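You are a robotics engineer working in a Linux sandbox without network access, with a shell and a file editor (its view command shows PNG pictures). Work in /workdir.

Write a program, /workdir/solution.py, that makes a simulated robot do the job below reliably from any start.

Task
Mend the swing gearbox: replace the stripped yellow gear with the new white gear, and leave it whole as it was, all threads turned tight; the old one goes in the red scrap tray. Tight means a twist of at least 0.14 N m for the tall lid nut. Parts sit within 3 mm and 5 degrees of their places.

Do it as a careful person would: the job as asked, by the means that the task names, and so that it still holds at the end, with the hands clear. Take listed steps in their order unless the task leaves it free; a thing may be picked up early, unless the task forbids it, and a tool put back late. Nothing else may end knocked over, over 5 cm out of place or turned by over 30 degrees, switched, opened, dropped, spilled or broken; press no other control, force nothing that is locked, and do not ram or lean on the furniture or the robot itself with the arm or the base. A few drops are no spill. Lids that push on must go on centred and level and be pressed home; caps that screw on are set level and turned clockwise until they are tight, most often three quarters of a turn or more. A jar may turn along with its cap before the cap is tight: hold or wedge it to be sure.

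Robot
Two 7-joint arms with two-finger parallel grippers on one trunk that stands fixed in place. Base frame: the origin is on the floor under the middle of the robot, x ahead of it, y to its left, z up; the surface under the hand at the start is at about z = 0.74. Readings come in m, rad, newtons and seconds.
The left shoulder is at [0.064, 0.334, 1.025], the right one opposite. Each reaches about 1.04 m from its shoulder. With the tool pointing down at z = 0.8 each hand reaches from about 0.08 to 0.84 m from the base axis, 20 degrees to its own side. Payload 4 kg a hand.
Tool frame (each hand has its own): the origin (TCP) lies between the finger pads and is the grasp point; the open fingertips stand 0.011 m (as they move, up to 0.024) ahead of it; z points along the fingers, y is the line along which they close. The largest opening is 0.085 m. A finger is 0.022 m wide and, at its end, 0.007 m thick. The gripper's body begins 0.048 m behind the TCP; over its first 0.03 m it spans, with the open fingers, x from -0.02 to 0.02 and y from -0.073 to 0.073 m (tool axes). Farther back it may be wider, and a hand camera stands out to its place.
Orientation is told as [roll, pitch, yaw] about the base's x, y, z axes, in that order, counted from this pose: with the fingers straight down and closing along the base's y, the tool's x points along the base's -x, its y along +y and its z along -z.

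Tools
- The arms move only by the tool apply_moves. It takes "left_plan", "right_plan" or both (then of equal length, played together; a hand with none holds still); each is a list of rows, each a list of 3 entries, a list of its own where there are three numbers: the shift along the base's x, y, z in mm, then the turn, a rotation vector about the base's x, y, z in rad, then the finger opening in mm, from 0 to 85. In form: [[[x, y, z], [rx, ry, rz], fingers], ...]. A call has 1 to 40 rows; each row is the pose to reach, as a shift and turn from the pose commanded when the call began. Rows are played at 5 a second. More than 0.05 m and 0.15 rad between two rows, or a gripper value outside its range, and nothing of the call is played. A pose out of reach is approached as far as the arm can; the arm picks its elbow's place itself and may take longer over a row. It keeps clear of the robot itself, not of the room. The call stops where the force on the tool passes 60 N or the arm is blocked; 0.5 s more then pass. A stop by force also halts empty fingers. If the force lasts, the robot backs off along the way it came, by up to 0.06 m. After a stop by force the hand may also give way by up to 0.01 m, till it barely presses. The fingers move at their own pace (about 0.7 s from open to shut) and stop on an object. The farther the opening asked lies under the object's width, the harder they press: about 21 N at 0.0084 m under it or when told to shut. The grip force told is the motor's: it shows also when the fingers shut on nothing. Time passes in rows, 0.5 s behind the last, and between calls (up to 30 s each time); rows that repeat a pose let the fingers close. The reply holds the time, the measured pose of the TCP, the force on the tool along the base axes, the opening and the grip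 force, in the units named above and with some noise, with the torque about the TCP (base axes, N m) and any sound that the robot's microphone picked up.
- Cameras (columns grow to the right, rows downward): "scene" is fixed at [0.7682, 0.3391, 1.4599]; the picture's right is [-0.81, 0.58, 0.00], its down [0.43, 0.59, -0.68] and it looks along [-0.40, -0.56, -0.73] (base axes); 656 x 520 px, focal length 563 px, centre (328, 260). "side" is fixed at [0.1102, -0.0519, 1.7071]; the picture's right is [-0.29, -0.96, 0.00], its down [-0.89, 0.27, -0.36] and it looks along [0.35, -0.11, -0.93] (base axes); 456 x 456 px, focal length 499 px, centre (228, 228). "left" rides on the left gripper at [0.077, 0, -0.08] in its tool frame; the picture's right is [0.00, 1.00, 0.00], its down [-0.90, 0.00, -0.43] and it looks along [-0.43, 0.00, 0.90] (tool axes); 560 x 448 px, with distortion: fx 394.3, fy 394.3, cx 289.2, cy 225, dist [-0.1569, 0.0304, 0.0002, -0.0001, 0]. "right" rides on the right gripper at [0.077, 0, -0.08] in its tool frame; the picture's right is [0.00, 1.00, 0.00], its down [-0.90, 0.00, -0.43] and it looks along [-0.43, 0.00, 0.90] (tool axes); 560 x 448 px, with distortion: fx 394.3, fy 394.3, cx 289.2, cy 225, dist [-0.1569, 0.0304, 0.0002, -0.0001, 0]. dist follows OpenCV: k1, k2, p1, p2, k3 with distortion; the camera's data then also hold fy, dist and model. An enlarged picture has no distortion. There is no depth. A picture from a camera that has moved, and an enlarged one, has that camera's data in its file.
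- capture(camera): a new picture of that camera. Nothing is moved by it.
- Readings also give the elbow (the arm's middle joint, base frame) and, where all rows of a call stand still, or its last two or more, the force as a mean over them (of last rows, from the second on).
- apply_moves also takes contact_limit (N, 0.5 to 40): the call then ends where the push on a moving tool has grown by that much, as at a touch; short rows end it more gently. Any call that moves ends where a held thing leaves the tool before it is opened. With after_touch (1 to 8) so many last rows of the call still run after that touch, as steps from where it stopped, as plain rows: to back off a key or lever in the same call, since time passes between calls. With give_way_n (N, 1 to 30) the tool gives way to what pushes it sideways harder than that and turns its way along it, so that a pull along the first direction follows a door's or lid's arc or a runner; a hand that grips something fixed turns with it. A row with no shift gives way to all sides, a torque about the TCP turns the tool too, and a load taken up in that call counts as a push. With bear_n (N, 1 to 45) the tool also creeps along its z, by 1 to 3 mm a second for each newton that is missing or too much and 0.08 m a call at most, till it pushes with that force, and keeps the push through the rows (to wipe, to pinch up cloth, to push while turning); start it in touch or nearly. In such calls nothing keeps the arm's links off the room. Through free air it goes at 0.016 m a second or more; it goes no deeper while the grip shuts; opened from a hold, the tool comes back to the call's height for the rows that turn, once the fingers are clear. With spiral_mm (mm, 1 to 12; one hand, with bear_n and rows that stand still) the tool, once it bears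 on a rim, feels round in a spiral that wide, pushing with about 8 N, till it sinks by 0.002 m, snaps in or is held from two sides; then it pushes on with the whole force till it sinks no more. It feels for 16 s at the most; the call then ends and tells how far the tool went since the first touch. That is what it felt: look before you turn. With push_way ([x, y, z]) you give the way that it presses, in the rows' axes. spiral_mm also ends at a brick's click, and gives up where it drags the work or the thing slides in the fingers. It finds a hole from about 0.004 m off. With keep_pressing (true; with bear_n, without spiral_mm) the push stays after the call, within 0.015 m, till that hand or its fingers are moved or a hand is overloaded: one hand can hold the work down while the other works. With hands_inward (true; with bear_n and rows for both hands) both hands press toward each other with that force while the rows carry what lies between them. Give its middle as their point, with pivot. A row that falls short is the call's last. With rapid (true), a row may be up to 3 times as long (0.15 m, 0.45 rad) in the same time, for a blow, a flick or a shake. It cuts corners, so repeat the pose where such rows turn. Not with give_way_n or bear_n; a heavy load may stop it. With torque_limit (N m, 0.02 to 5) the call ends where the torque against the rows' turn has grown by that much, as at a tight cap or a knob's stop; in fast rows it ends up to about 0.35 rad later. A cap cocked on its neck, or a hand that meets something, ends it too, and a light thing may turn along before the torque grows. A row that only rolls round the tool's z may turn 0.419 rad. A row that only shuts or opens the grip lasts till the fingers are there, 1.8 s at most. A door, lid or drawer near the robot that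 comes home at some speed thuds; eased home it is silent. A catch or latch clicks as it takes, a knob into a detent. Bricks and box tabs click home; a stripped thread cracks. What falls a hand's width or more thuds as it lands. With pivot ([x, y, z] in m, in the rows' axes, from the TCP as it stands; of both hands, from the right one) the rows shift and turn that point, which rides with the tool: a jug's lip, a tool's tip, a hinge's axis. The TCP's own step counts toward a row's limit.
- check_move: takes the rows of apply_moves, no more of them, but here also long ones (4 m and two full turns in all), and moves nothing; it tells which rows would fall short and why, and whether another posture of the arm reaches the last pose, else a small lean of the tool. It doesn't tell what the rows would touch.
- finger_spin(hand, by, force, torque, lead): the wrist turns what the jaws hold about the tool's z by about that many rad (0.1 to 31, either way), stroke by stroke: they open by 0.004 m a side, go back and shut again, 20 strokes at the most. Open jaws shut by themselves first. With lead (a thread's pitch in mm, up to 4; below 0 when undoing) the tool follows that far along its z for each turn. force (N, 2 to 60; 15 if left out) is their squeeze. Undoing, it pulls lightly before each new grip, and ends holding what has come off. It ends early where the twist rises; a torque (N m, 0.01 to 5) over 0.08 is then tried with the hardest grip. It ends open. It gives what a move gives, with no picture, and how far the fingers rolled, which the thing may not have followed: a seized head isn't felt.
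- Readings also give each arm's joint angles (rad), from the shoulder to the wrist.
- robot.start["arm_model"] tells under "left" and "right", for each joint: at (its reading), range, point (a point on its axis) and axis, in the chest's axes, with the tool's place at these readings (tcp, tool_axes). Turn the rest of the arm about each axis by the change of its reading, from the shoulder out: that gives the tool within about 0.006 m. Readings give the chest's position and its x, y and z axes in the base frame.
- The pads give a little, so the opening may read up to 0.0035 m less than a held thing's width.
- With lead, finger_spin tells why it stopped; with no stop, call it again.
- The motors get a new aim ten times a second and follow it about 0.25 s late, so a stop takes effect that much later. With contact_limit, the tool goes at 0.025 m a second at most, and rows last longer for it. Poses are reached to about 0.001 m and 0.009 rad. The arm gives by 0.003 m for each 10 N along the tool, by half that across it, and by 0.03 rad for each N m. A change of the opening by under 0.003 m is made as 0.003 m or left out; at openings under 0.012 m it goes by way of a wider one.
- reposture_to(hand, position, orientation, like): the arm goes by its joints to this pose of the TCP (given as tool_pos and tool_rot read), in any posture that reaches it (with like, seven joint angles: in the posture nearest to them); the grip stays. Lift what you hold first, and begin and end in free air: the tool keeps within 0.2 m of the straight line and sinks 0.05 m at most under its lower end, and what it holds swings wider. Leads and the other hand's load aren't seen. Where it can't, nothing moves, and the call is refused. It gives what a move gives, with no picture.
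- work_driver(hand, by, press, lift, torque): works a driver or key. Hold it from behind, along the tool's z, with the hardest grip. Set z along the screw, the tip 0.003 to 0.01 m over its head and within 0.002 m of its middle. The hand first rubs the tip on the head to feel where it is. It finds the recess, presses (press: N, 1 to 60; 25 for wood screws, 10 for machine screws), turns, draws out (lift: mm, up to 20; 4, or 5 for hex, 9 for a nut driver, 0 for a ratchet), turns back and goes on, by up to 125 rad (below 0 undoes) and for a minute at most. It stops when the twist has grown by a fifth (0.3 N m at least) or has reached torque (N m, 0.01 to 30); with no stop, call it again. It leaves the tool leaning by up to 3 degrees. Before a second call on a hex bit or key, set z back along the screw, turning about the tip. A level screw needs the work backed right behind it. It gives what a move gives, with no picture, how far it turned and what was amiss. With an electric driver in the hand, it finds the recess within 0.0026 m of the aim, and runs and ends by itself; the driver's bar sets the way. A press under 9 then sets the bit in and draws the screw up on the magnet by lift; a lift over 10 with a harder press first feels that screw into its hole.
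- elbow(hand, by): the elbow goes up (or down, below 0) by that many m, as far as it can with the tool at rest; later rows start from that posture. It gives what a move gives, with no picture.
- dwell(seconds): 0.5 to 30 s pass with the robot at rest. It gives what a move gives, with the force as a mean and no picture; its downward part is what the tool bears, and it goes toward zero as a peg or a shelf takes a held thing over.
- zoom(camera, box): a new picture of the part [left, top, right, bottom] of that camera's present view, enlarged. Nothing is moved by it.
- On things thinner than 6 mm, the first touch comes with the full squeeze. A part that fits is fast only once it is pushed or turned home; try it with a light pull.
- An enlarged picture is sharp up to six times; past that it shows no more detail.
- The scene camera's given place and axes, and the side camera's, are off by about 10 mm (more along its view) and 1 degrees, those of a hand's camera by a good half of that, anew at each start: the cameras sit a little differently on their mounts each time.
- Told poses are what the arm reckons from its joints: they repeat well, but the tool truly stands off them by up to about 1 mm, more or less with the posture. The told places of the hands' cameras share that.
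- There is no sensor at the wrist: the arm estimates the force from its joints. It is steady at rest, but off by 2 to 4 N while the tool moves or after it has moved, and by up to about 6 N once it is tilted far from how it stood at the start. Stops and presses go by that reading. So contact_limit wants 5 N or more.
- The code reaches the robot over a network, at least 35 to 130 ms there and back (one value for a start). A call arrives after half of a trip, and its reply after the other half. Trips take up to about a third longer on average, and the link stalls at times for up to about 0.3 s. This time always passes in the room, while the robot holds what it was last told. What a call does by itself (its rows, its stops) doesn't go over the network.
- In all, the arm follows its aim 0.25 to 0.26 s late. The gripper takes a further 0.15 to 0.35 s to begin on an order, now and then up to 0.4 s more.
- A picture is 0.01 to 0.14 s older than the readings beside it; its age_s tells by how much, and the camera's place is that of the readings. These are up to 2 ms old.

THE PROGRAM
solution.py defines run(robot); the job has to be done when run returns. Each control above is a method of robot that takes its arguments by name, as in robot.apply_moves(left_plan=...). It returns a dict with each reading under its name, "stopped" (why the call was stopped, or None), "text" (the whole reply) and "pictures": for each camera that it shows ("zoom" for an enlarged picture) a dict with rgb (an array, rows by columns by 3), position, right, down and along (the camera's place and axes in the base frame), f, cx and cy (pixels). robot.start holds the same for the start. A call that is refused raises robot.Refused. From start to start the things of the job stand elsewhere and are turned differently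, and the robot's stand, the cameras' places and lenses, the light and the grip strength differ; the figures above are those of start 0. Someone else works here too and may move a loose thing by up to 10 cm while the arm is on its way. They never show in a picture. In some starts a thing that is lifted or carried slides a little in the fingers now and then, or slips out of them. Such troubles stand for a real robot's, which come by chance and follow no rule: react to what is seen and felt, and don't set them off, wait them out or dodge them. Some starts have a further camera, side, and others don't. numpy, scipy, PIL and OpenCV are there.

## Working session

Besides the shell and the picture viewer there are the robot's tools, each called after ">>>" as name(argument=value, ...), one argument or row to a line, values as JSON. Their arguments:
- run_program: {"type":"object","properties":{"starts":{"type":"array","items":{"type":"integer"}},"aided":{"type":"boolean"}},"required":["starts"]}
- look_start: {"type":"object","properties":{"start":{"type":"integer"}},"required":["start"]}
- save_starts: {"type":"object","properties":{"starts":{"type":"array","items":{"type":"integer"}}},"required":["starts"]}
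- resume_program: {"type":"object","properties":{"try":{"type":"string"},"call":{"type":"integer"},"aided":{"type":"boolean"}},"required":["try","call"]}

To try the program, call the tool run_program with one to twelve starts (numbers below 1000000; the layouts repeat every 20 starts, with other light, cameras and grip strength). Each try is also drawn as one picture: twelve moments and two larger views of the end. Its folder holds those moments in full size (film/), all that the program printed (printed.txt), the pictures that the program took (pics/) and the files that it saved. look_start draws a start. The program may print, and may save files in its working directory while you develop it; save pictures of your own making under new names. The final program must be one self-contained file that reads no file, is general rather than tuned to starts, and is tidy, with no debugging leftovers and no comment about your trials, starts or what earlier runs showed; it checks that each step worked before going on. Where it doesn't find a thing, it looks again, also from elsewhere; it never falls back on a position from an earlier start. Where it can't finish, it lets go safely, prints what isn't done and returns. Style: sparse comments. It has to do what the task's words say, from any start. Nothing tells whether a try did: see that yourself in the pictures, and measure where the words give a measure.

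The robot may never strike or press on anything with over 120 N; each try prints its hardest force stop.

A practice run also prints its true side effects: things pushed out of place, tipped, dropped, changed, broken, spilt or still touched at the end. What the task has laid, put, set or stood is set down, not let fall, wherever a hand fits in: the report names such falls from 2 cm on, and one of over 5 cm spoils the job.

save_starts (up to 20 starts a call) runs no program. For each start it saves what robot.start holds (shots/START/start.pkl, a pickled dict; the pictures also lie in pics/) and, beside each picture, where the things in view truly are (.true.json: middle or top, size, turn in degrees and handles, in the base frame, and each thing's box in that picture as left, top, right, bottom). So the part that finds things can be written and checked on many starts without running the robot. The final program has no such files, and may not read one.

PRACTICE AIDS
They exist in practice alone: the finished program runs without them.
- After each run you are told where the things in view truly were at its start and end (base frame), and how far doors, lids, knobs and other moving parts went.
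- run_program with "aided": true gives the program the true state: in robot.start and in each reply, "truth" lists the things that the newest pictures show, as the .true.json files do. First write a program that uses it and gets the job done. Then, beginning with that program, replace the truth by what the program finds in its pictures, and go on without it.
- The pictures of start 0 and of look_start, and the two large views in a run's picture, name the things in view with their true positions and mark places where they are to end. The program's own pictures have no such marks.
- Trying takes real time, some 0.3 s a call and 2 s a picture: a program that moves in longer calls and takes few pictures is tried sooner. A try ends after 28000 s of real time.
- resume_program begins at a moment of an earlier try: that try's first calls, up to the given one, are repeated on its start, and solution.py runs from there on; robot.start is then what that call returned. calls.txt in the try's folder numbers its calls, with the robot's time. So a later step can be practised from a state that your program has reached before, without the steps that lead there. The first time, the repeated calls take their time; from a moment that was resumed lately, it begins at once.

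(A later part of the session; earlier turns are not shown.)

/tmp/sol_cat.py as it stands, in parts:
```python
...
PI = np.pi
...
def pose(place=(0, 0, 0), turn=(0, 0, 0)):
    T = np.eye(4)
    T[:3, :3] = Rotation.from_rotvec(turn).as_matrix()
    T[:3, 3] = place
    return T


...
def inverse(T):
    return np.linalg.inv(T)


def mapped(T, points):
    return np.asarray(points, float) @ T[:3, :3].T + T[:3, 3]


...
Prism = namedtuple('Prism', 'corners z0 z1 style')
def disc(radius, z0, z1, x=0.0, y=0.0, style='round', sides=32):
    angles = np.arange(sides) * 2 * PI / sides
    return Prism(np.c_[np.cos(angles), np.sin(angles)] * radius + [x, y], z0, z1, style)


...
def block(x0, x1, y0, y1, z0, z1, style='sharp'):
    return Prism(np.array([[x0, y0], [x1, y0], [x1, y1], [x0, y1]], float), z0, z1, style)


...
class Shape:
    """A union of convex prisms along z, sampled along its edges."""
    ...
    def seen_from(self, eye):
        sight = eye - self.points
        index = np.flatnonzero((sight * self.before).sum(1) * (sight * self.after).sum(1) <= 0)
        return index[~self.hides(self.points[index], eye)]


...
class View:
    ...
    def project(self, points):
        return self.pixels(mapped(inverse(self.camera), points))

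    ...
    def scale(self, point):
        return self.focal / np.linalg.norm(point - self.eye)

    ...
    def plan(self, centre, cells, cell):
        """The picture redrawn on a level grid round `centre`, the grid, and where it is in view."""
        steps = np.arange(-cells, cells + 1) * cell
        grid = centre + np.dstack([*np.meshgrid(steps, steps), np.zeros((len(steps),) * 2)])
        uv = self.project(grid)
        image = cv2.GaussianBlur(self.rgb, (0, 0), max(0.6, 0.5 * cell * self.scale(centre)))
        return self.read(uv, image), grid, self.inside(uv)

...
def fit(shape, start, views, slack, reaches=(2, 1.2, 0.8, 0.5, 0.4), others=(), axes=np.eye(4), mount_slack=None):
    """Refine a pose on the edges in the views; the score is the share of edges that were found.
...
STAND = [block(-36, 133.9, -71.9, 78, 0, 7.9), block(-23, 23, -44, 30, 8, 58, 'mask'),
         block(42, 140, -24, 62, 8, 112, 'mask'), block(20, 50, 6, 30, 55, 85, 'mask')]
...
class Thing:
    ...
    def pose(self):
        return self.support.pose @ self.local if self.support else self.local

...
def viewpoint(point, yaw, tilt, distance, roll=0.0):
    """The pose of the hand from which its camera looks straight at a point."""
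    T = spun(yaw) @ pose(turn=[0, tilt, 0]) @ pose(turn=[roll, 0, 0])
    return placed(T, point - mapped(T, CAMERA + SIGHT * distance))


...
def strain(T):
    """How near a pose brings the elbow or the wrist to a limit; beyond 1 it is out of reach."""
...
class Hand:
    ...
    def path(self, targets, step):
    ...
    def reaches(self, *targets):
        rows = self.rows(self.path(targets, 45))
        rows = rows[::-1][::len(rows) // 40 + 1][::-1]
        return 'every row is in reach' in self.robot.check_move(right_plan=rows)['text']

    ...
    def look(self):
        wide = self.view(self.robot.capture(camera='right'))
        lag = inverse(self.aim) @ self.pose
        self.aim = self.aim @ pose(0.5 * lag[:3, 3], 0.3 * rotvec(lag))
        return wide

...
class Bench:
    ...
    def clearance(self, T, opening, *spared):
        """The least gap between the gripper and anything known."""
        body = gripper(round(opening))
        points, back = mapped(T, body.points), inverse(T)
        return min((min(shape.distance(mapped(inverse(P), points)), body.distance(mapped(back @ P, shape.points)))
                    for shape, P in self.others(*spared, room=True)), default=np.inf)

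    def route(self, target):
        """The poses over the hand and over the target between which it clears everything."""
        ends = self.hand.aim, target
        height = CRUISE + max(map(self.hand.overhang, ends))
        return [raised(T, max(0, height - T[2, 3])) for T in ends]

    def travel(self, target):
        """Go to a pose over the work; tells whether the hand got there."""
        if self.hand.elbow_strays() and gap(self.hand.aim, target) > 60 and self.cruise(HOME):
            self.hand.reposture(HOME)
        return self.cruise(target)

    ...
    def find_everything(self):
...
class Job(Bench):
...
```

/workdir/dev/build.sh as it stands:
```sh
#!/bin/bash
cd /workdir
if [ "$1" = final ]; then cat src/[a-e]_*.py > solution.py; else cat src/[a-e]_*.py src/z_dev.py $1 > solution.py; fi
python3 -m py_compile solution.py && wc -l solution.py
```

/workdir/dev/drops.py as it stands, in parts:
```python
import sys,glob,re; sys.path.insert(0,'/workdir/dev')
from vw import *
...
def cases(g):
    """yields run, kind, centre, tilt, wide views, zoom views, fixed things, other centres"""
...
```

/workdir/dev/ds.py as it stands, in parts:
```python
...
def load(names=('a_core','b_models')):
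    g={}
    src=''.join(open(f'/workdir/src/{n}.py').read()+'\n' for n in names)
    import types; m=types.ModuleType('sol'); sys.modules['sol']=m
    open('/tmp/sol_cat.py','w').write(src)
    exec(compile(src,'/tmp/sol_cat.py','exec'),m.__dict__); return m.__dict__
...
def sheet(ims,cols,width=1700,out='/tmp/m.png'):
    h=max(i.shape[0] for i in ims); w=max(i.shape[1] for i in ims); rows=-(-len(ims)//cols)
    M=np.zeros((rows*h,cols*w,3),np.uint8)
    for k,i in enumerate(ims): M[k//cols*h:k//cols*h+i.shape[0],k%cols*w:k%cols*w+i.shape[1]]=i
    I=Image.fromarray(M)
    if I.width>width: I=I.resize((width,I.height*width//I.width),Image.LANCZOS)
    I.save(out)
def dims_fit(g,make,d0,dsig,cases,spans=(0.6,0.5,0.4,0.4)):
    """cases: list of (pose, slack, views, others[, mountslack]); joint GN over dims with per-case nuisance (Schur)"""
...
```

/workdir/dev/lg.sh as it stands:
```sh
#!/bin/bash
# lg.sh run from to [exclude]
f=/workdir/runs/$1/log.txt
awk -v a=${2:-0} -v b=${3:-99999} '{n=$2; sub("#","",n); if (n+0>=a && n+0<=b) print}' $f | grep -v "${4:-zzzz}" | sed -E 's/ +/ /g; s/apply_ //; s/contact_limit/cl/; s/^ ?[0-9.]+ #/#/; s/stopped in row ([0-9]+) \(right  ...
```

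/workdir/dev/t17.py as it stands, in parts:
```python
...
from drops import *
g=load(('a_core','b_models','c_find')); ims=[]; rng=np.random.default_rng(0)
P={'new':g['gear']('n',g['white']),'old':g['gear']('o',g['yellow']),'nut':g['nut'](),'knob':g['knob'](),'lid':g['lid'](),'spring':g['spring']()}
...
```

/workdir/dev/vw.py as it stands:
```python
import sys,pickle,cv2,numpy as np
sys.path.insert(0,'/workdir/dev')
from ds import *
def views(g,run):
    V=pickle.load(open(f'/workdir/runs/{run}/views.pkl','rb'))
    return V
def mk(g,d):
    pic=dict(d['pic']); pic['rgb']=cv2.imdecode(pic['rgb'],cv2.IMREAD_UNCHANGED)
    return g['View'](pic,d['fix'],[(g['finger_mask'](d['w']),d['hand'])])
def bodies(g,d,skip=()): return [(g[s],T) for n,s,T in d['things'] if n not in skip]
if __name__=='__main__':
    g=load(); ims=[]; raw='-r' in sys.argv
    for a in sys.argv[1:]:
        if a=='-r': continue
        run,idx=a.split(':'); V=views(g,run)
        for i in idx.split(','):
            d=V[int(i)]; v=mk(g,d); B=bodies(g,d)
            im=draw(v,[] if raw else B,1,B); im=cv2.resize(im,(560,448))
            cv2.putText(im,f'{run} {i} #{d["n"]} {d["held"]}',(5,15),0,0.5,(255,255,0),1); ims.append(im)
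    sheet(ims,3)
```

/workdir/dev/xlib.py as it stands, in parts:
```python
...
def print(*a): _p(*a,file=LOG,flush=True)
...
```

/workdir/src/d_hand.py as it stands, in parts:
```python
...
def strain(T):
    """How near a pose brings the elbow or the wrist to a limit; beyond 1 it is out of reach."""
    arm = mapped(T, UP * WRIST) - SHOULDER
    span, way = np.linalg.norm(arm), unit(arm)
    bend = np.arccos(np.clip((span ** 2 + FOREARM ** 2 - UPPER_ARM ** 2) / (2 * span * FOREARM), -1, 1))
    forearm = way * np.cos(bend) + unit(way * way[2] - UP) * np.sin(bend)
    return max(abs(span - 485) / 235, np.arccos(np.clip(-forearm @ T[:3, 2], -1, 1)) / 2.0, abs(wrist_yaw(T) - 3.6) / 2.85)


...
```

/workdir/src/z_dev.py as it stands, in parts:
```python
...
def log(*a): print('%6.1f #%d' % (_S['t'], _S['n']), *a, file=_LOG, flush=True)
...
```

```bash
cd /workdir; sed -i 's|abs(span - 485) / 235|abs(span - 485) / 239|' src/d_hand.py; export OMP_NUM_THREADS=1; (python3 dev/t17.py spring,lid,knob > /tmp/o1.txt &  python3 dev/t17.py nut,old,new > /tmp/o2.txt; wait); cat /tmp/o1.txt /tmp/o2.txt | sed 's/  */ /g'; python3 - <<'E'
import json,glob
for s in range(20):
    f=glob.glob(f'/workdir/shots/{s}/pics/*scene*.true.json')
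    if not f: continue
    d=json.load(open(f[0])); d=d if isinstance(d,list) else d.get('things',d)
    print(s,[(t['name'][:9],[round(c*1000) for c in t['centre'][:2]],t.get('yaw')) for t in d if 'centre' in t and t['name'] in('red scrap tray','gearbox parts board','new white gear')])
E
```

```text
11 spring t180: one 0.47 t0 [2. 1. 0.] | two 0.52 t0 [1.1 1.2 0.4] 0s
11 lid t43: one 0.35 t42 [ -3. 9. -11.] | two 0.33 t43 [ 0.1 6.2 -4.3] 10s
11 knob t180: one 0.55 t1 [ 1. 1. -6.] | two 0.47 t180 [0.7 0.9 1.5] 1s
12 spring t0: one 0.57 t0 [ 1. 5. -12.] | two 0.44 t5 [0.5 1.3 0. ] 1s
12 lid t0: one 0.83 t0 [1. 8. 1.] | two 0.77 t0 [1.6 7.6 1.1] 10s
12 knob t90: one 0.45 t93 [ 1. -0. 2.] | two 0.35 t84 [0.6 0.4 0.2] 1s
13 lid t3: one 0.65 t3 [ 1. 7. -1.] | two 0.48 t3 [ 1.4 5.9 -1.1] 5s
13 knob t90: one 0.50 t88 [ 2. 11. 5.] | two 0.45 t90 [ 2.2 12.7 0.5] 1s
13 spring t0: one 0.78 t0 [-0. -0. -0.] | two 0.78 t0 [-0.3 -0. -0.6] 1s
14 spring t90: one 0.31 t88 [ 17. -16. 104.] | two 0.29 t2 [ 16.1 11.3 103.8] 1s
14 lid t0: one 0.79 t0 [-1. 7. -1.] | two 0.45 t0 [-1.3 7.1 -0.3] 10s
14 knob t180: one 0.56 t0 [ 1. -3. -5.] | two 0.37 t177 [0.9 0.2 0.8] 1s
15 spring t0: one 0.74 t0 [-0. 0. 0.] | two 0.59 t0 [-0. 0.2 0.4] 0s
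15 lid t0: one 0.85 t0 [-3. 7. 1.] | two 0.78 t0 [-2.4 7.7 0.8] 10s
15 knob t0: one 0.65 t0 [ 0. 1. -2.] | two 0.60 t0 [-0.3 0.1 0.6] 1s
16 lid t0: one 0.80 t0 [ 1. 7. -1.] | two 0.69 t0 [0.9 6.7 0.5] 10s
16 knob t0: one 0.53 t0 [-0. 2. -7.] | two 0.59 t0 [ 0.1 -0.5 0.6] 1s
16 spring t0: one 0.46 t4 [-1. -1. 1.] | two 0.46 t0 [ -1. 0.9 -10.4] 1s
2 lid t9: one 0.62 t9 [-0. 8. -0.] | two 0.42 t172 [ 1.9 -5.4 -8. ] 5s
2 knob t90: one 0.45 t86 [-1. 1. 1.] | two 0.42 t91 [-0.3 -0.2 1.1] 1s
2 spring t0: one 0.70 t0 [0. 0. 1.] | two 0.50 t0 [-0.4 0.6 -0.4] 0s
3 lid t48: one 0.47 t91 [ 3. -7. -20.] | two 0.22 t46 [ 0.2 7.6 -5.2] 14s
5 lid t38: one 0.77 t38 [-3. 6. -6.] | two 0.52 t39 [-3.1 6. -3.3] 15s
5 knob t0: one 0.56 t0 [-1. 0. 1.] | two 0.55 t1 [-0.5 0.4 0.7] 1s
6 lid t168: one 0.64 t169 [-7. 4. -3.] | two 0.43 t170 [7.2 0.8 2.2] 6s
6 knob t180: one 0.55 t0 [ -0. 3. -12.] | two 0.33 t180 [-0.6 2.4 1.3] 1s
6 spring t90: one 0.31 t90 [0. 2. 1.] | two 0.27 t91 [0.4 5.2 0.2] 1s
7 spring t90: one 0.32 t92 [-0. 1. 1.] | two 0.32 t0 [2.1 3. 0.7] 0s
7 lid t0: one 0.79 t0 [-1. 8. 1.] | two 0.72 t0 [-0.8 8.1 1. ] 10s
7 knob t0: one 0.68 t0 [-0. 1. 0.] | two 0.52 t0 [-0.3 0.6 0.6] 1s
9 lid t180: one 0.83 t179 [-8. -0. -1.] | two 0.73 t180 [-7.3 -1.1 0.9] 5s
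9 knob t90: one 0.52 t88 [0. 1. 0.] | two 0.33 t90 [0.7 0.3 1.1] 1s
9 spring t0: one 0.47 t0 [ -1. 5. -11.] | two 0.46 t0 [-0.1 -0.2 0.5] 1s
49 spring t90: one 0.32 t0 [-4. -6. 1.] | two 0.17 t91 [ -3.1 -12.7 2.4] 1s
50 spring t0: one 0.42 t0 [-2. -1. 0.] | two 0.35 t0 [-1.5 -0.9 -1.3] 1s
11 new t0: one 0.89 t0 [ 0. 2. -1.] | two 0.80 t0 [-0.4 1.6 0.2] 2s
11 nut t0: one 0.63 t0 [ 0. 2. -0.] | two 0.66 t0 [0.1 1.8 0.4] 1s
11 nut t81: one 0.33 t180 [ -9. -39. 53.] | two 0.24 t180 [ 1.7 -22.9 12.2] 2s
11 old t0: one 0.77 t0 [ 0. 2. -2.] | two 0.72 t0 [0.4 1.1 0. ] 4s
12 new t0: one 0.91 t0 [ 1. 1. -0.] | two 0.58 t0 [ 0.7 0.6 -0.1] 2s
12 nut t84: one 0.66 t82 [ 2. -0. 5.] | two 0.52 t84 [1.8 0.4 1.2] 1s
12 nut t81: one 0.67 t82 [1. 2. 0.] | two 0.60 t80 [0.9 1.3 0.5] 1s
12 old t126: one 0.69 t126 [ 1. 0. -2.] | two 0.60 t126 [ 1.3 -0.2 0.1] 4s
13 new t0: one 0.69 t0 [-1. 0. 1.] | two 0.65 t0 [-0.4 0.2 0.3] 4s
13 nut t0: one 0.46 t0 [-0. -0. 2.] | two 0.65 t0 [-0.4 -0.3 0.9] 1s
13 nut t81: one 0.55 t80 [-0. -1. 5.] | two 0.45 t81 [-0.5 0.1 0.4] 1s
13 old t0: one 0.72 t0 [ 0. -0. -1.] | two 0.70 t0 [-0.1 -0.1 0.3] 2s
14 new t0: one 0.82 t0 [ 1. 2. -3.] | two 0.65 t0 [0.5 0.2 0.1] 4s
14 nut t0: one 0.65 t0 [ 1. -0. 1.] | two 0.66 t0 [ 1.1 -0. -0.4] 1s
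14 nut t81: one 0.23 t76 [-5. 1. -0.] | two 0.26 t84 [ 1.9 0.7 -0.6] 1s
14 old t0: one 0.69 t0 [ 1. 0. -2.] | two 0.57 t0 [ 0.7 0. -1.3] 2s
15 new t0: one 0.70 t0 [-0. 1. -0.] | two 0.78 t0 [-0.4 0.8 0.2] 2s
15 nut t0: one 0.77 t0 [-1. 1. 1.] | two 0.46 t2 [-1.3 -0.2 1.8] 1s
15 nut t0: one 0.38 t74 [-20. -28. 91.] | two 0.45 t0 [-0.5 0.3 -0.1] 2s
15 old t0: one 0.69 t0 [-1. 1. -2.] | two 0.66 t0 [-1.1 0.8 0.4] 4s
16 new t0: one 0.82 t0 [-0. 1. -0.] | two 0.76 t0 [-0.5 0.1 0.9] 4s
16 nut t0: one 0.62 t0 [-0. 0. 0.] | two 0.66 t0 [-0.3 -0.1 0.7] 1s
16 nut t81: one 0.71 t82 [-0. -1. 2.] | two 0.51 t82 [-0.3 -0.7 1.3] 1s
16 old t0: one 0.70 t0 [ 0. 0. -2.] | two 0.71 t0 [ 0. -0.4 0.5] 4s
2 new t38: one 0.82 t37 [ 0. 2. -1.] | two 0.63 t37 [0.5 0.8 1.2] 2s
2 nut t9: one 0.42 t0 [-9. 4. -0.] | two 0.38 t0 [-10.2 0.9 0.1] 1s
2 nut t0: one 0.46 t0 [1. 1. 2.] | two 0.69 t0 [0.7 1. 0.4] 1s
2 old t0: one 0.80 t0 [ 1. 1. -1.] | two 0.73 t0 [0.5 0.7 0.3] 4s
3 new t41: one 0.63 t41 [-2. 1. -4.] | two 0.50 t41 [-1.5 0.2 -2.3] 4s
3 nut t0: one 0.48 t0 [-2. -1. 1.] | two 0.61 t0 [-1.1 -0.3 -3.2] 1s
3 nut t13: one 0.32 t11 [ -2. 4. -11.] | two 0.32 t0 [ 2.7 1.8 -3.8] 1s
5 new t0: one 0.82 t0 [-1. 0. 0.] | two 0.68 t0 [-0.5 0.4 0.5] 2s
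5 nut t0: one 0.53 t0 [-1. 2. -7.] | two 0.68 t0 [-0.4 0.2 -0.4] 1s
5 nut t81: one 0.65 t81 [-0. -1. 4.] | two 0.52 t82 [0.1 0.1 0.3] 1s
5 old t0: one 0.26 t35 [ 10. -16. 3.] | two 0.12 t2 [ 6.8 -14.4 -2.6] 5s
6 new t0: one 0.88 t0 [-0. 2. 0.] | two 0.58 t0 [-0.8 1.2 0.7] 4s
6 nut t83: one 0.52 t81 [ 0. 1. -1.] | two 0.25 t82 [-0.1 1.4 -0.5] 1s
6 nut t14: one 0.35 t7 [ 2. 3. -1.] | two 0.35 t0 [ 2.4 4.9 -2.1] 1s
6 old t0: one 0.74 t0 [ 1. 1. -1.] | two 0.43 t0 [-0.2 1.1 -2.6] 4s
7 new t0: one 0.63 t180 [-1. -1. -5.] | two 0.50 t0 [-0.7 0.4 0.5] 2s
7 nut t0: one 0.64 t0 [-0. 0. 1.] | two 0.52 t0 [-0.6 0.5 0.6] 1s
7 nut t0: one 0.41 t0 [-1. 3. -4.] | two 0.60 t0 [-0.4 1. 1.1] 1s
7 old t0: one 0.76 t0 [-1. 1. -2.] | two 0.66 t0 [-0.6 0.8 0.7] 4s
9 new t0: one 0.87 t0 [ 0. 1. -1.] | two 0.74 t0 [0.1 0.3 0.4] 4s
9 nut t0: one 0.64 t0 [ 0. 1. -1.] | two 0.68 t0 [0.3 0. 1.4] 1s
9 nut t0: one 0.57 t1 [ 0. -0. 3.] | two 0.61 t0 [ 0.6 -0.1 0.8] 1s
9 old t0: one 0.73 t0 [ 0. 1. -2.] | two 0.71 t0 [-0. 0.2 -0.3] 4s
55 nut t81: one 0.70 t82 [-1. -0. -1.] | two 0.46 t85 [-0.8 -0.7 1.7] 2s
0 [('new white', [273, -125], -86.0), ('red scrap', [413, -335], -109.0), ('gearbox p', [355, 35], -90.0)]
1 [('new white', [489, 3], 14.0), ('red scrap', [461, -374], -56.0), ('gearbox p', [445, 107], -115.0)]
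2 [('new white', [347, 11], 45.0), ('red scrap', [383, -320], -95.0), ('gearbox p', [444, 66], -80.0)]
3 [('new white', [332, 106], 44.0), ('red scrap', [344, -333], -116.0), ('gearbox p', [422, 52], -113.0)]
4 [('new white', [251, 55], 151.0), ('red scrap', [349, -318], -117.0), ('gearbox p', [360, 67], -102.0)]
5 [('new white', [259, -259], -43.0), ('gearbox p', [355, -65], -90.0), ('red scrap', [308, -426], -70.0)]
6 [('new white', [296, 22], -97.0), ('gearbox p', [333, 65], -106.0), ('red scrap', [301, -340], -80.0)]
7 [('new white', [311, -121], -99.0), ('red scrap', [396, -326], -127.0), ('gearbox p', [355, 35], -90.0)]
8 [('new white', [565, 90], -43.0), ('gearbox p', [464, 77], -59.0), ('red scrap', [439, -316], -79.0)]
9 [('new white', [355, 16], -160.0), ('gearbox p', [348, 56], -125.0), ('red scrap', [427, -387], -61.0)]
10 [('new white', [281, 13], -148.0), ('red scrap', [359, -409], -85.0), ('gearbox p', [359, -15], -106.0)]
11 [('new white', [314, -69], -126.0), ('red scrap', [379, -375], -113.0), ('gearbox p', [355, 35], -90.0)]
12 [('new white', [297, -184], 138.0), ('red scrap', [455, -353], -96.0), ('gearbox p', [355, 35], -90.0)]
13 [('new white', [350, 63], 58.0), ('gearbox p', [335, 80], -123.0), ('red scrap', [498, -370], -100.0)]
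14 [('new white', [382, 69], 91.0), ('red scrap', [454, -355], -71.0), ('gearbox p', [473, 43], -72.0)]
15 [('new white', [413, -2], -17.0), ('gearbox p', [397, 56], -78.0), ('red scrap', [483, -378], -80.0)]
16 [('new white', [405, 55], -49.0), ('red scrap', [413, -321], -108.0), ('gearbox p', [359, 85], -102.0)]
17 [('new white', [369, 39], 90.0), ('gearbox p', [453, 99], -102.0), ('red scrap', [494, -312], -108.0)]
18 [('new white', [277, 98], -152.0), ('red scrap', [393, -339], -93.0), ('gearbox p', [382, 100], -93.0)]
19 [('new white', [286, 130], -124.0), ('red scrap', [294, -329], -100.0), ('gearbox p', [356, 70], -121.0)]
```

```bash
cd /workdir; export OMP_NUM_THREADS=1; cat > /tmp/a.py <<'E'
import sys; sys.path.insert(0,'/workdir/dev')
from drops import *
g=load(('a_core','b_models','c_find')); ims=[]
for run,kind,c,tilt,wide,zoom,fixed,oth in cases(g):
    if kind!='spring' or run not in('14','16','6','7','49','50','12'): continue
    for v in zoom[:3]:
        uv=v.project(c[None])[0]; h=v.scale(c)*18
        M=np.array([[120/h,0,120-uv[0]*120/h],[0,120/h,120-uv[1]*120/h]])
        im=cv2.warpAffine(v.rgb.astype(np.uint8),M,(240,240),flags=cv2.INTER_CUBIC); cv2.putText(im,f'{run} t{tilt} {v.scale(c):.1f}',(2,14),0,.5,(0,255,0),1); ims.append(im)
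sheet(ims,7,1680)
E
python3 /tmp/a.py
```

```text
(no output)
```

View /tmp/m.png

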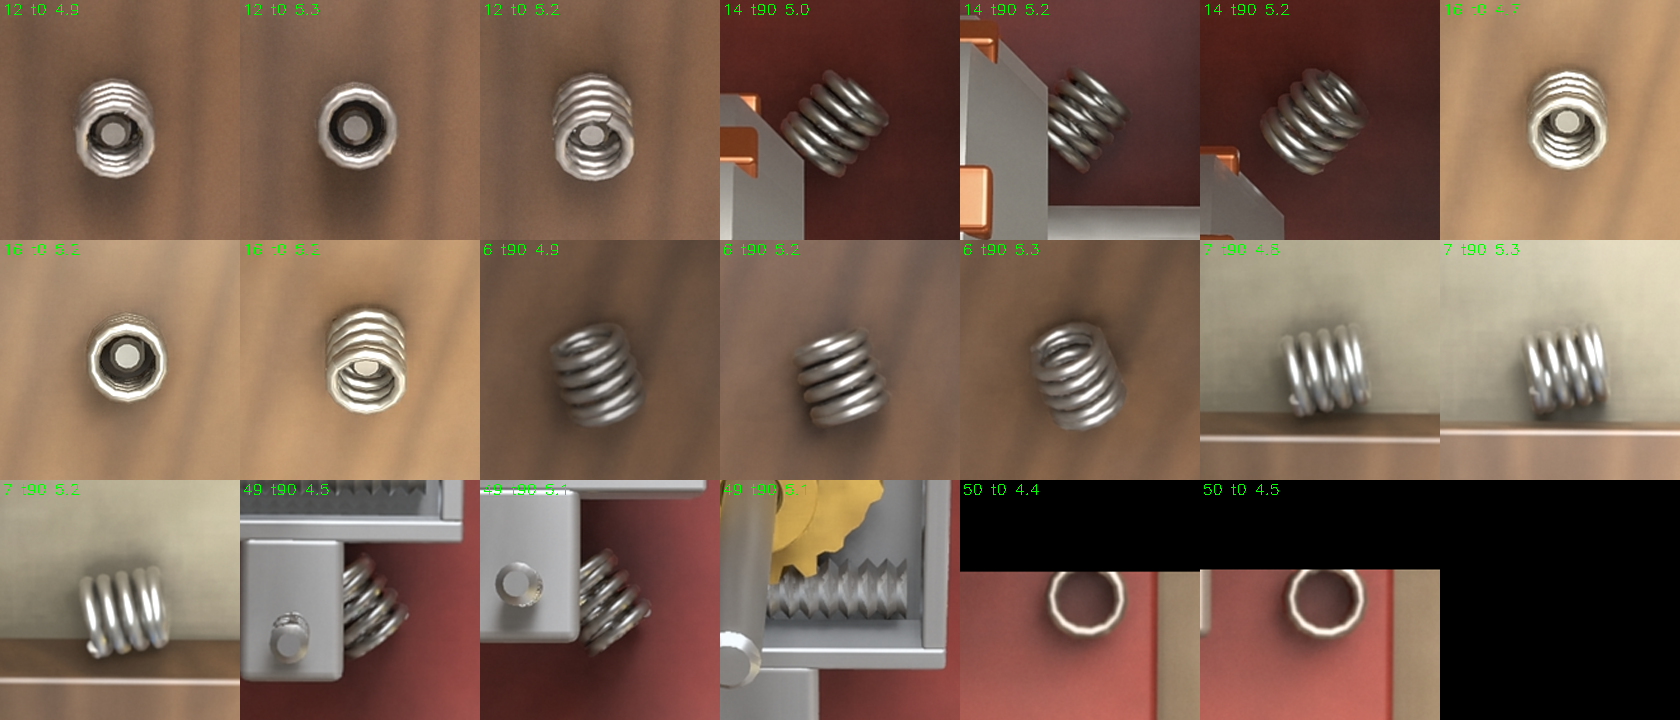

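```bash
cd /workdir; export OMP_NUM_THREADS=1; cat > /tmp/a.py <<'E'
import sys; sys.path.insert(0,'/workdir/dev')
from vw import *
g=load(); globals().update({k:v for k,v in g.items() if not k.startswith('__')})
V=views(g,'027_start46'); ims=[]
G=[T for n,s,T in V[-1]['things'] if n=='gearbox'][0]; fix=V[-1]['fix']
M=Shape([Prism(p.corners,p.z0,p.z1,'sharp') for p in STAND],1.5)
for i in (1,3,4,5,6,7,8):
    d=dict(V[i]); d['fix']=fix; v=mk(g,d)
    im=cv2.resize(v.rgb.astype(np.uint8),None,fx=1.1,fy=1.1)
    for p in v.project(mapped(G,M.points[M.seen_from(mapped(inverse(G),v.eye))])): cv2.circle(im,tuple(int(c) for c in p*1.1),0,(0,255,0),-1)
    ims.append(im)
sheet(ims[1:],3,1850)
E
python3 /tmp/a.py
```

```text
(no output)
```

View /tmp/m.png

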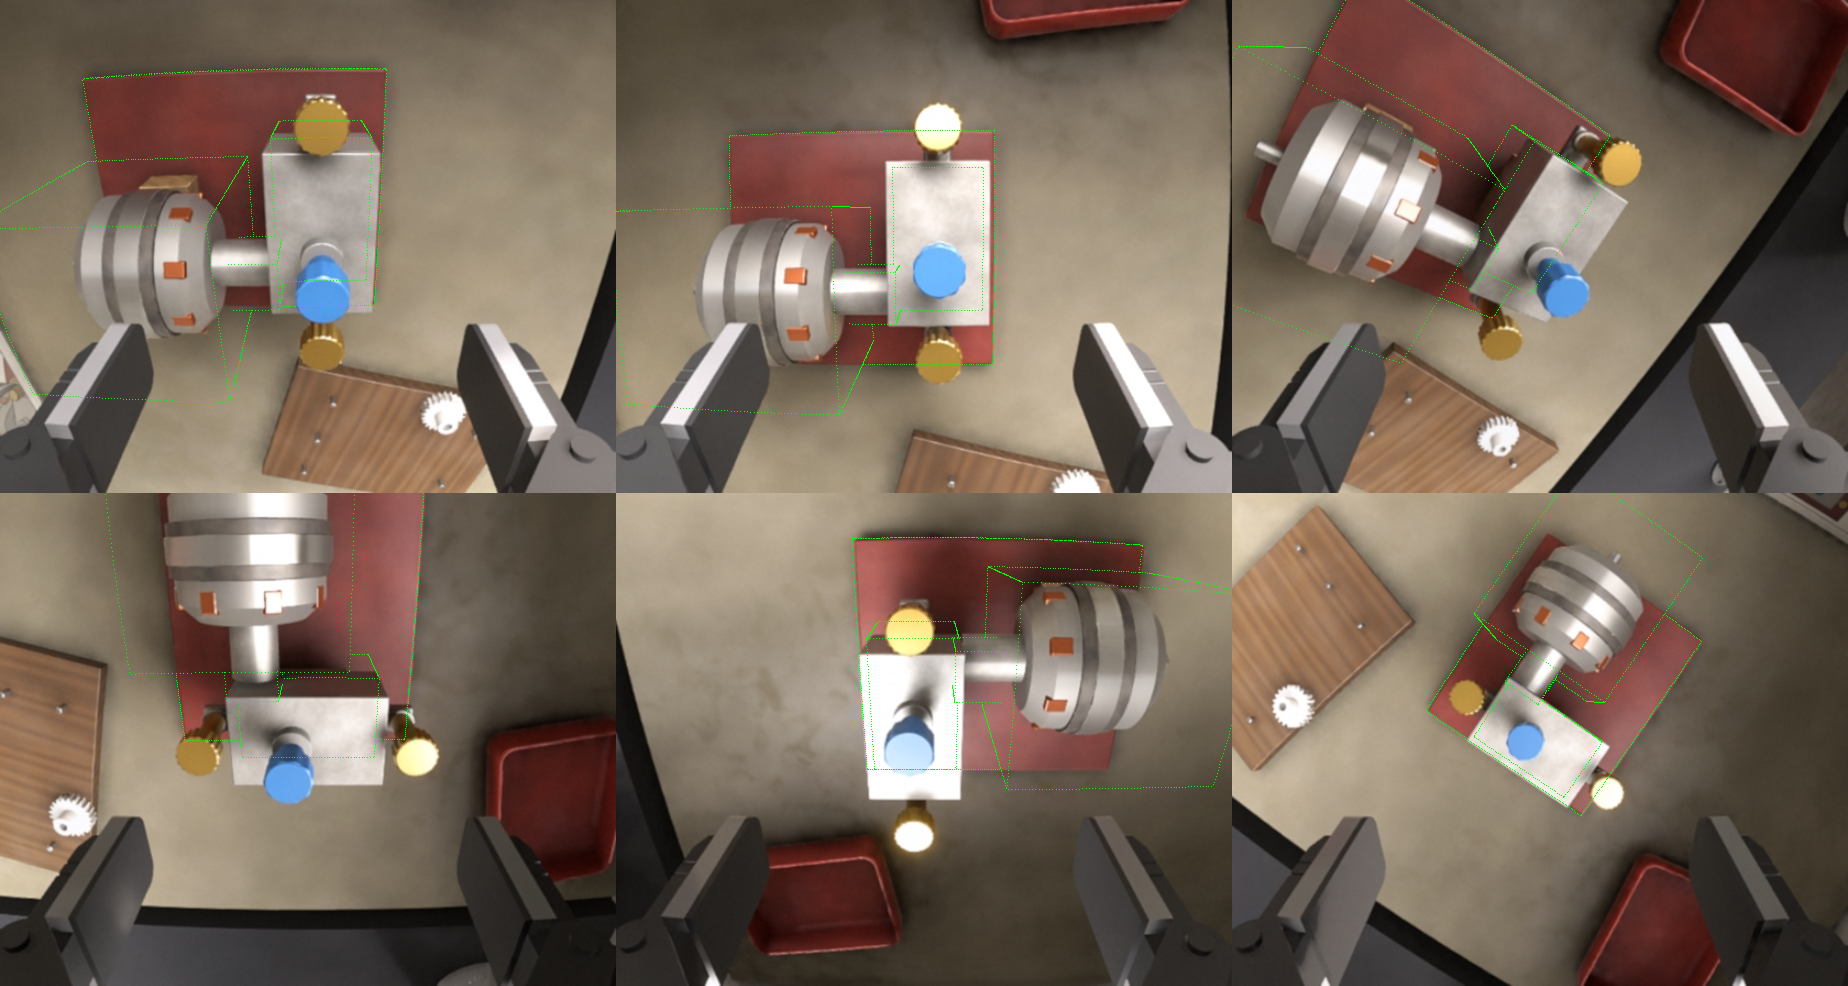

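```bash
cd /workdir; export OMP_NUM_THREADS=1; cat > /tmp/a.py <<'E'
import sys; sys.path.insert(0,'/workdir/dev')
from vw import *
g=load(); globals().update({k:v for k,v in g.items() if not k.startswith('__')})
V=views(g,'027_start46'); ims=[]
G=[T for n,s,T in V[-1]['things'] if n=='gearbox'][0]; fix=V[-1]['fix']
vs=[]
for i in (1,3,4,5,6,7,8):
    d=dict(V[i]); d['fix']=fix; vs.append(mk(g,d))
A=G@pose((0,17,50),(0,PI/2,0))
def make(d): return Shape([disc(d[0],d[1],d[2]),disc(d[3],24,50)],2)
best_=None
for zc in (44,50,56,62):
  for r in (36,39,42):
    m=fit(make([r,72,98,11.5]),G@pose((0,17,zc),(0,PI/2,0)),vs,[3,3,1,1e-3,1e-3,1e-3],(3,2,1,.6))
    print(zc,r,'%.2f'%m.score,(inverse(G)@m.pose)[:3,3])
    if best_ is None or m.score>best_[0]: best_=(m.score,r,m.pose)
c=[dict(pose=best_[2],slack=[2,2,.01,1e-3,1e-3,1e-3],views=vs)]
d,s,sc=dims_fit(g,make,[best_[1],72,98,11.5],[2,3,3,2],c,(2,1.5,1,.6)); print(d,sc,(inverse(G)@c[0]['fit'])[:3,3])
P=inverse(G)@c[0]['fit']
# plan views at the axis height and at the base
for v,z in ((vs[2],P[2,3]),(vs[1],8),(vs[1],28),(vs[5],8),(vs[4],P[2,3]),(vs[3],8)):
    im,grid,seen=v.plan(mapped(G,(50,0,z)),300,1/3); im=np.ascontiguousarray(im.clip(0,255).astype(np.uint8)[::-1])
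    for k in range(-100,101,20):
        cv2.line(im,(300+3*k,0),(300+3*k,600),(0,255,0),1); cv2.line(im,(0,300+3*k),(600,300+3*k),(0,255,0),1)
        cv2.putText(im,str(50+k),(302+3*k,12),0,.4,(255,255,0),1); cv2.putText(im,str(-k),(2,298+3*k),0,.4,(255,255,0),1)
    cv2.putText(im,'z=%.0f'%z,(500,590),0,.7,(255,255,255),2)
    ims.append(im)
sheet(ims,3,1800)
E
python3 /tmp/a.py; python3 - <<'E'
import json
print([t for t in json.load(open('/workdir/start0/pics/000_scene.true.json'))][:20] if __import__('os').path.exists('/workdir/start0/pics/000_scene.true.json') else [ (t['name'],t.get('centre'),t.get('size'),t.get('foot_top_z')) for t in json.load(open(__import__('glob').glob('/workdir/shots/0/pics/*scene*.true.json')[0]))])
E
```

```text
44 36 0.21 [ 0.922 17.787 43.502]
44 39 0.19 [ 1.013 17.18  42.245]
44 42 0.16 [ 0.793 16.94  42.53 ]
50 36 0.22 [ 0.675 17.074 48.883]
50 39 0.19 [ 0.83  17.215 49.198]
50 42 0.22 [ 0.7   17.504 50.626]
56 36 0.23 [ 0.799 17.333 55.583]
56 39 0.24 [ 0.629 18.399 55.08 ]
56 42 0.25 [ 0.51  16.932 54.065]
62 36 0.30 [ 0.598 18.222 60.419]
62 39 0.29 [ 0.511 18.9   58.114]
62 42 0.17 [ 0.228 17.706 59.905]
[36.508 72.76  97.961 11.518] [0.352] [ 0.601 18.719 59.511]Traceback (most recent call last):
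  File "<stdin>", line 2, in <module>
TypeError: string indices must be integers, not 'str'
```

View /tmp/m.png

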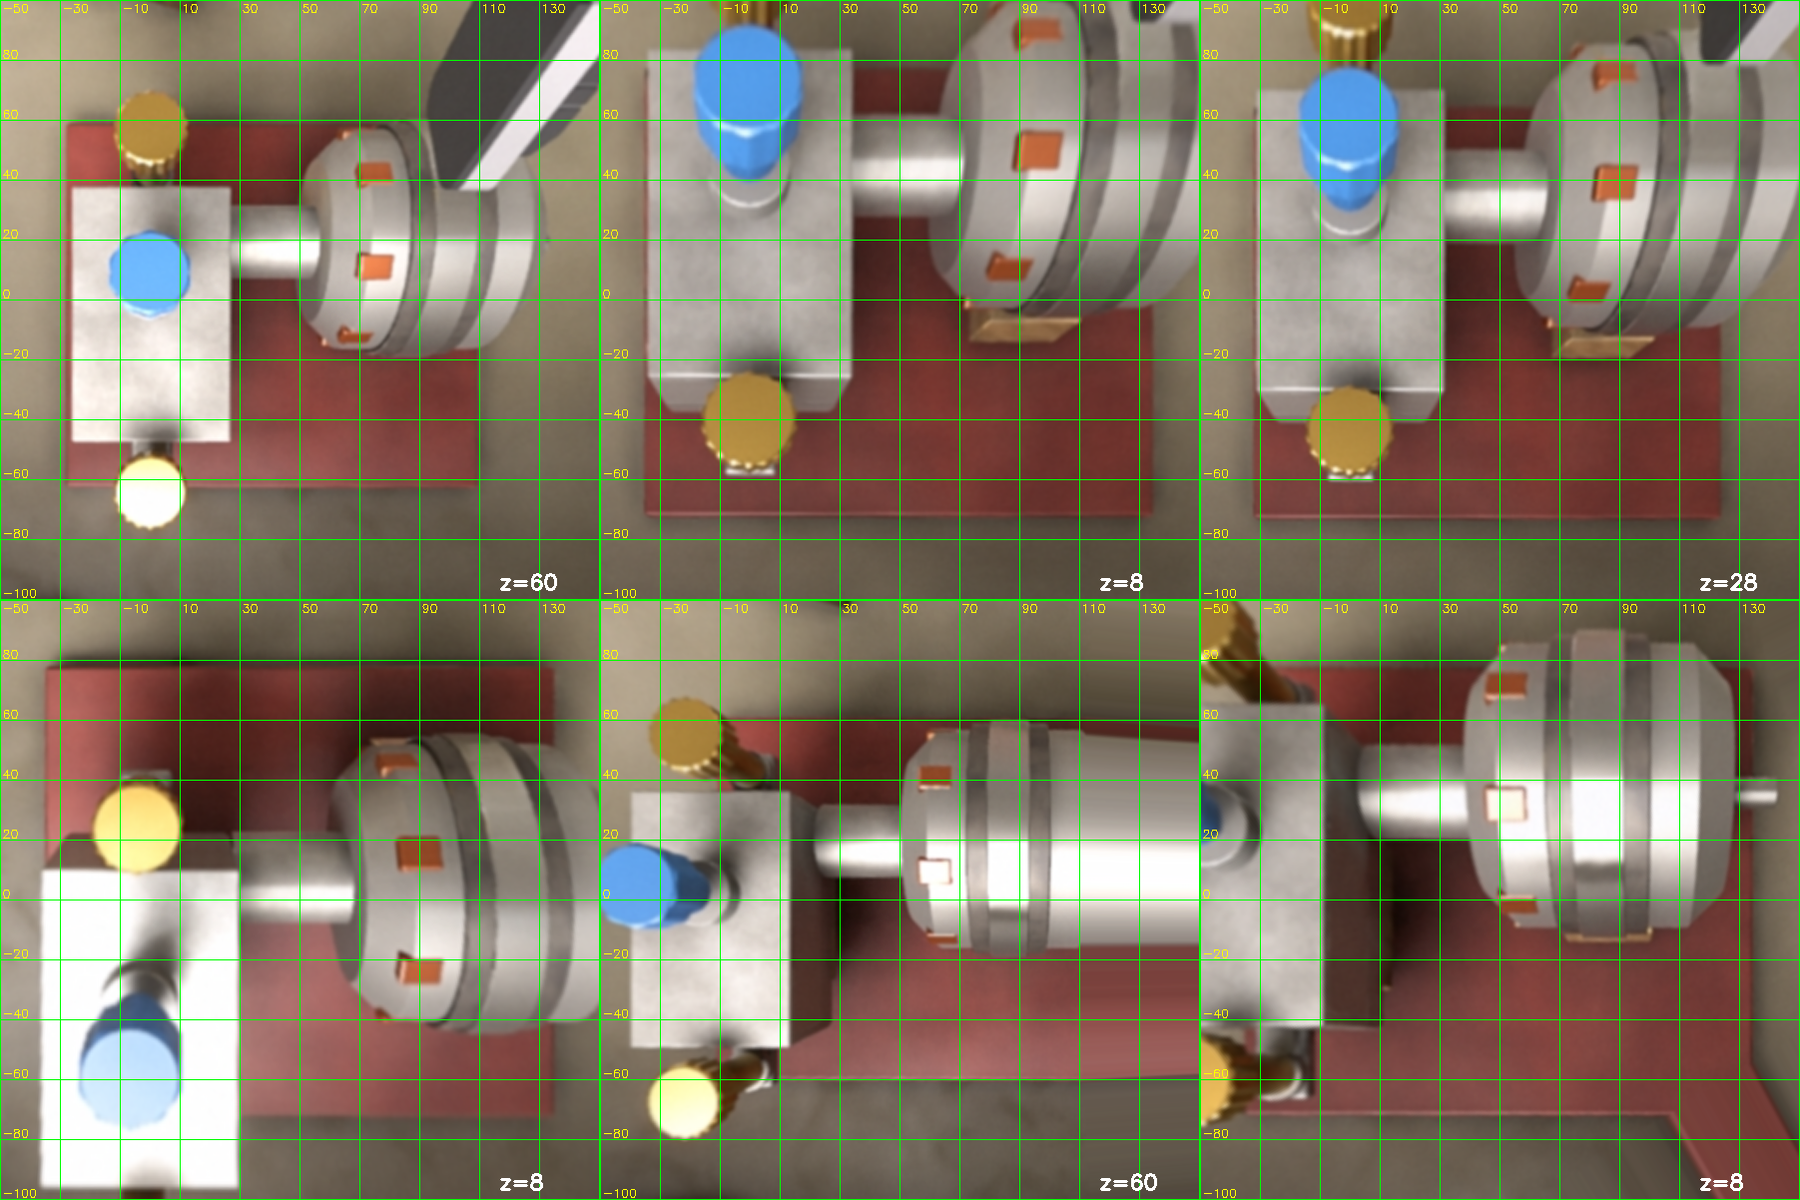

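```bash
cd /workdir; cat > dev/x_side.py <<'E'

def _mend(job):
    job.find_everything()
    hand = job.hand; c = mapped(job.gearbox.pose, (20, -5, 30))
    for yaw, tilt in ((PI / 2, -0.6), (PI / 2 + 0.7, -0.6), (PI, -0.6), (PI + 0.8, -0.6), (3 * PI / 2, -0.6), (5.5, -0.6), (6.2, -0.5), (PI, 1.1), (PI + 0.5, 1.1)):
        T = viewpoint(c, yaw, tilt, 240)
        ok = strain(T) < 1 and job.clearance(T, 85) > 8 and hand.reaches(*job.route(T), T)
        log('SIDE', yaw, tilt, ok, strain(T), job.clearance(T, 85))
        if ok: job.travel(T); hand.look()
Job.mend = _mend
E
dev/build.sh dev/x_side.py
```

```text
1424 solution.py
```

>>> run_program(
  starts=[0],
  aided=true,
)

```text
start 0: the program ran to its end; ended at 101 s after 59 calls; force stops 0; side effects: none; picture: runs/029_start0/film.png
truly, at the start (base frame, m): new white gear middle [0.273, -0.125, 0.75], turned -86.0 degrees; gearbox lid middle [0.39, -0.157, 0.816], turned -90.0 degrees; tall lid nut middle [0.39, -0.108, 0.822], turned -90.0 degrees; tall lid nut middle [0.39, -0.206, 0.822], turned -90.0 degrees; blue swing knob middle [0.39, -0.15, 0.851], turned -90.0 degrees; scrap top [0.413, -0.335, 0.744], turned -109.0 degrees; red scrap tray middle [0.413, -0.335, 0.754], turned -109.0 degrees; table fan motor middle [0.439, -0.147, 0.795], turned -90.0 degrees; gearbox parts board middle [0.355, 0.035, 0.75], turned -90.0 degrees; gearbox leaflet middle [0.683, -0.016, 0.873], turned -89.0 degrees
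truly, at the end (base frame, m): new white gear middle [0.273, -0.125, 0.75], turned -86.0 degrees; gearbox lid middle [0.39, -0.157, 0.816], turned -90.0 degrees; tall lid nut middle [0.39, -0.108, 0.822], turned -90.0 degrees; tall lid nut middle [0.39, -0.206, 0.822], turned -90.0 degrees; blue swing knob middle [0.39, -0.15, 0.851], turned -90.0 degrees; scrap top [0.413, -0.335, 0.744], turned -109.0 degrees; table fan motor middle [0.439, -0.147, 0.795], turned -90.0 degrees; gearbox parts board middle [0.355, 0.035, 0.75], turned -90.0 degrees; red scrap tray middle [0.413, -0.335, 0.754], turned -109.0 degrees; gearbox leaflet middle [0.683, -0.016, 0.873], turned -89.0 degrees; red work shorts middle [0.437, 0.395, 0.767], its own corners (two of the hem, then the upper outer ends) [[0.48, 0.357, 0.741], [0.475, 0.484, 0.741], [0.477, 0.425, 0.753], [0.526, 0.395, 0.741]], the middle of its top edge [0.461, 0.536, 0.774], 24% lying open
The gearbox is mended and the old gear is in the tray.
t=101 elbow -0.34 calls 59
```

```bash
cd /workdir; export OMP_NUM_THREADS=1; W=150 dev/lg.sh 029_start0 20 100 "fit\|TRUE" | grep "SIDE\|CHECK\|find\|seek"; cat > /tmp/a.py <<'E'
import sys; sys.path.insert(0,'/workdir/dev')
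from vw import *
g=load(); globals().update({k:v for k,v in g.items() if not k.startswith('__')})
V=views(g,'029_start0'); ims=[]
G=[T for n,s,T in V[-1]['things'] if n=='gearbox'][0]; fix=V[-1]['fix']
N=[block(50,124,-8,46,30,86),block(56,118,-19,57,42,74),block(56,118,-1,39,20,97),block(72,101,-15,53,8,36),block(22,51,7,31,46,71),block(-23,23,-44,30,44,58),block(-15,15,-30,16,8,44)]
M=Shape(N,1.5)
for d in V[-7:]:
    if 'zoom' in str(d['pic'].keys()) or d['pic']['f']>450: continue
    v=mk(g,d)
    im=cv2.resize((255*(v.rgb/255)**.7).astype(np.uint8),None,fx=1.6,fy=1.6,interpolation=cv2.INTER_CUBIC)
    for p in v.project(mapped(G,M.points[M.seen_from(mapped(inverse(G),v.eye))])): cv2.circle(im,tuple(int(c) for c in p*1.6),0,(0,255,0),-1)
    ims.append(im[130:560,130:770])
sheet(ims,3,1920)
E
python3 /tmp/a.py
```

```text
#20 find_support tray
#20 find_oblong 0.89 [413.68 -334.18 739.95] r[0.0, 0.001, 2.815] 0.5s
#22 -> find_support tray None [413.56 -334.94 739.43] r[-0.0, -0.0, 2.816]
#22 find_support board
#22 find_oblong 0.84 [355.14 35.47 739.84] r[0.002, -0.0, -0.0] 0.7s
#26 -> find_support board None [355.11 35.59 739.47] r[0.0, -0.0, 0.001]
#26 seek new gear
#29 find_part 0.83 [272.75 -123.69 739.49] r[0.0, 0.0, 0.027] 0.9s
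#38 find_part 0.71 [272.87 -124.1 740.51] r[0.0, -0.0, 0.027] 1.8s
#38 -> find_loose new gear 0.71 [272.87 -124.1 740.51] r[0.0, -0.0, 0.027]
#38 -> seek new gear None [272.87 -124.1 740.51] r[0.0, -0.0, 0.027]
#39 SIDE 1.5707963267948966 -0.6 True 0.7120012888438961 10.332545974931918
#43 SIDE 2.2707963267948967 -0.6 True 0.6551324013215304 12.863485900696332
#46 SIDE 3.141592653589793 -0.6 False 0.8710567906051119 -13.069271852001066
#46 SIDE 3.941592653589793 -0.6 False 0.8937673632584885 -1.7596276707851075
#47 SIDE 4.71238898038469 -0.6 True 0.7295986935356906 15.124470438826094
#51 SIDE 5.5 -0.6 True 0.6666666666666666 31.112349061742282
#55 SIDE 6.2 -0.5 True 0.9450867970132647 33.1059204666424
#58 SIDE 3.141592653589793 1.1 False 1.2489906857305966 49.64393558471651
#58 SIDE 3.641592653589793 1.1 False 1.900088828829559 41.69768058435908
```

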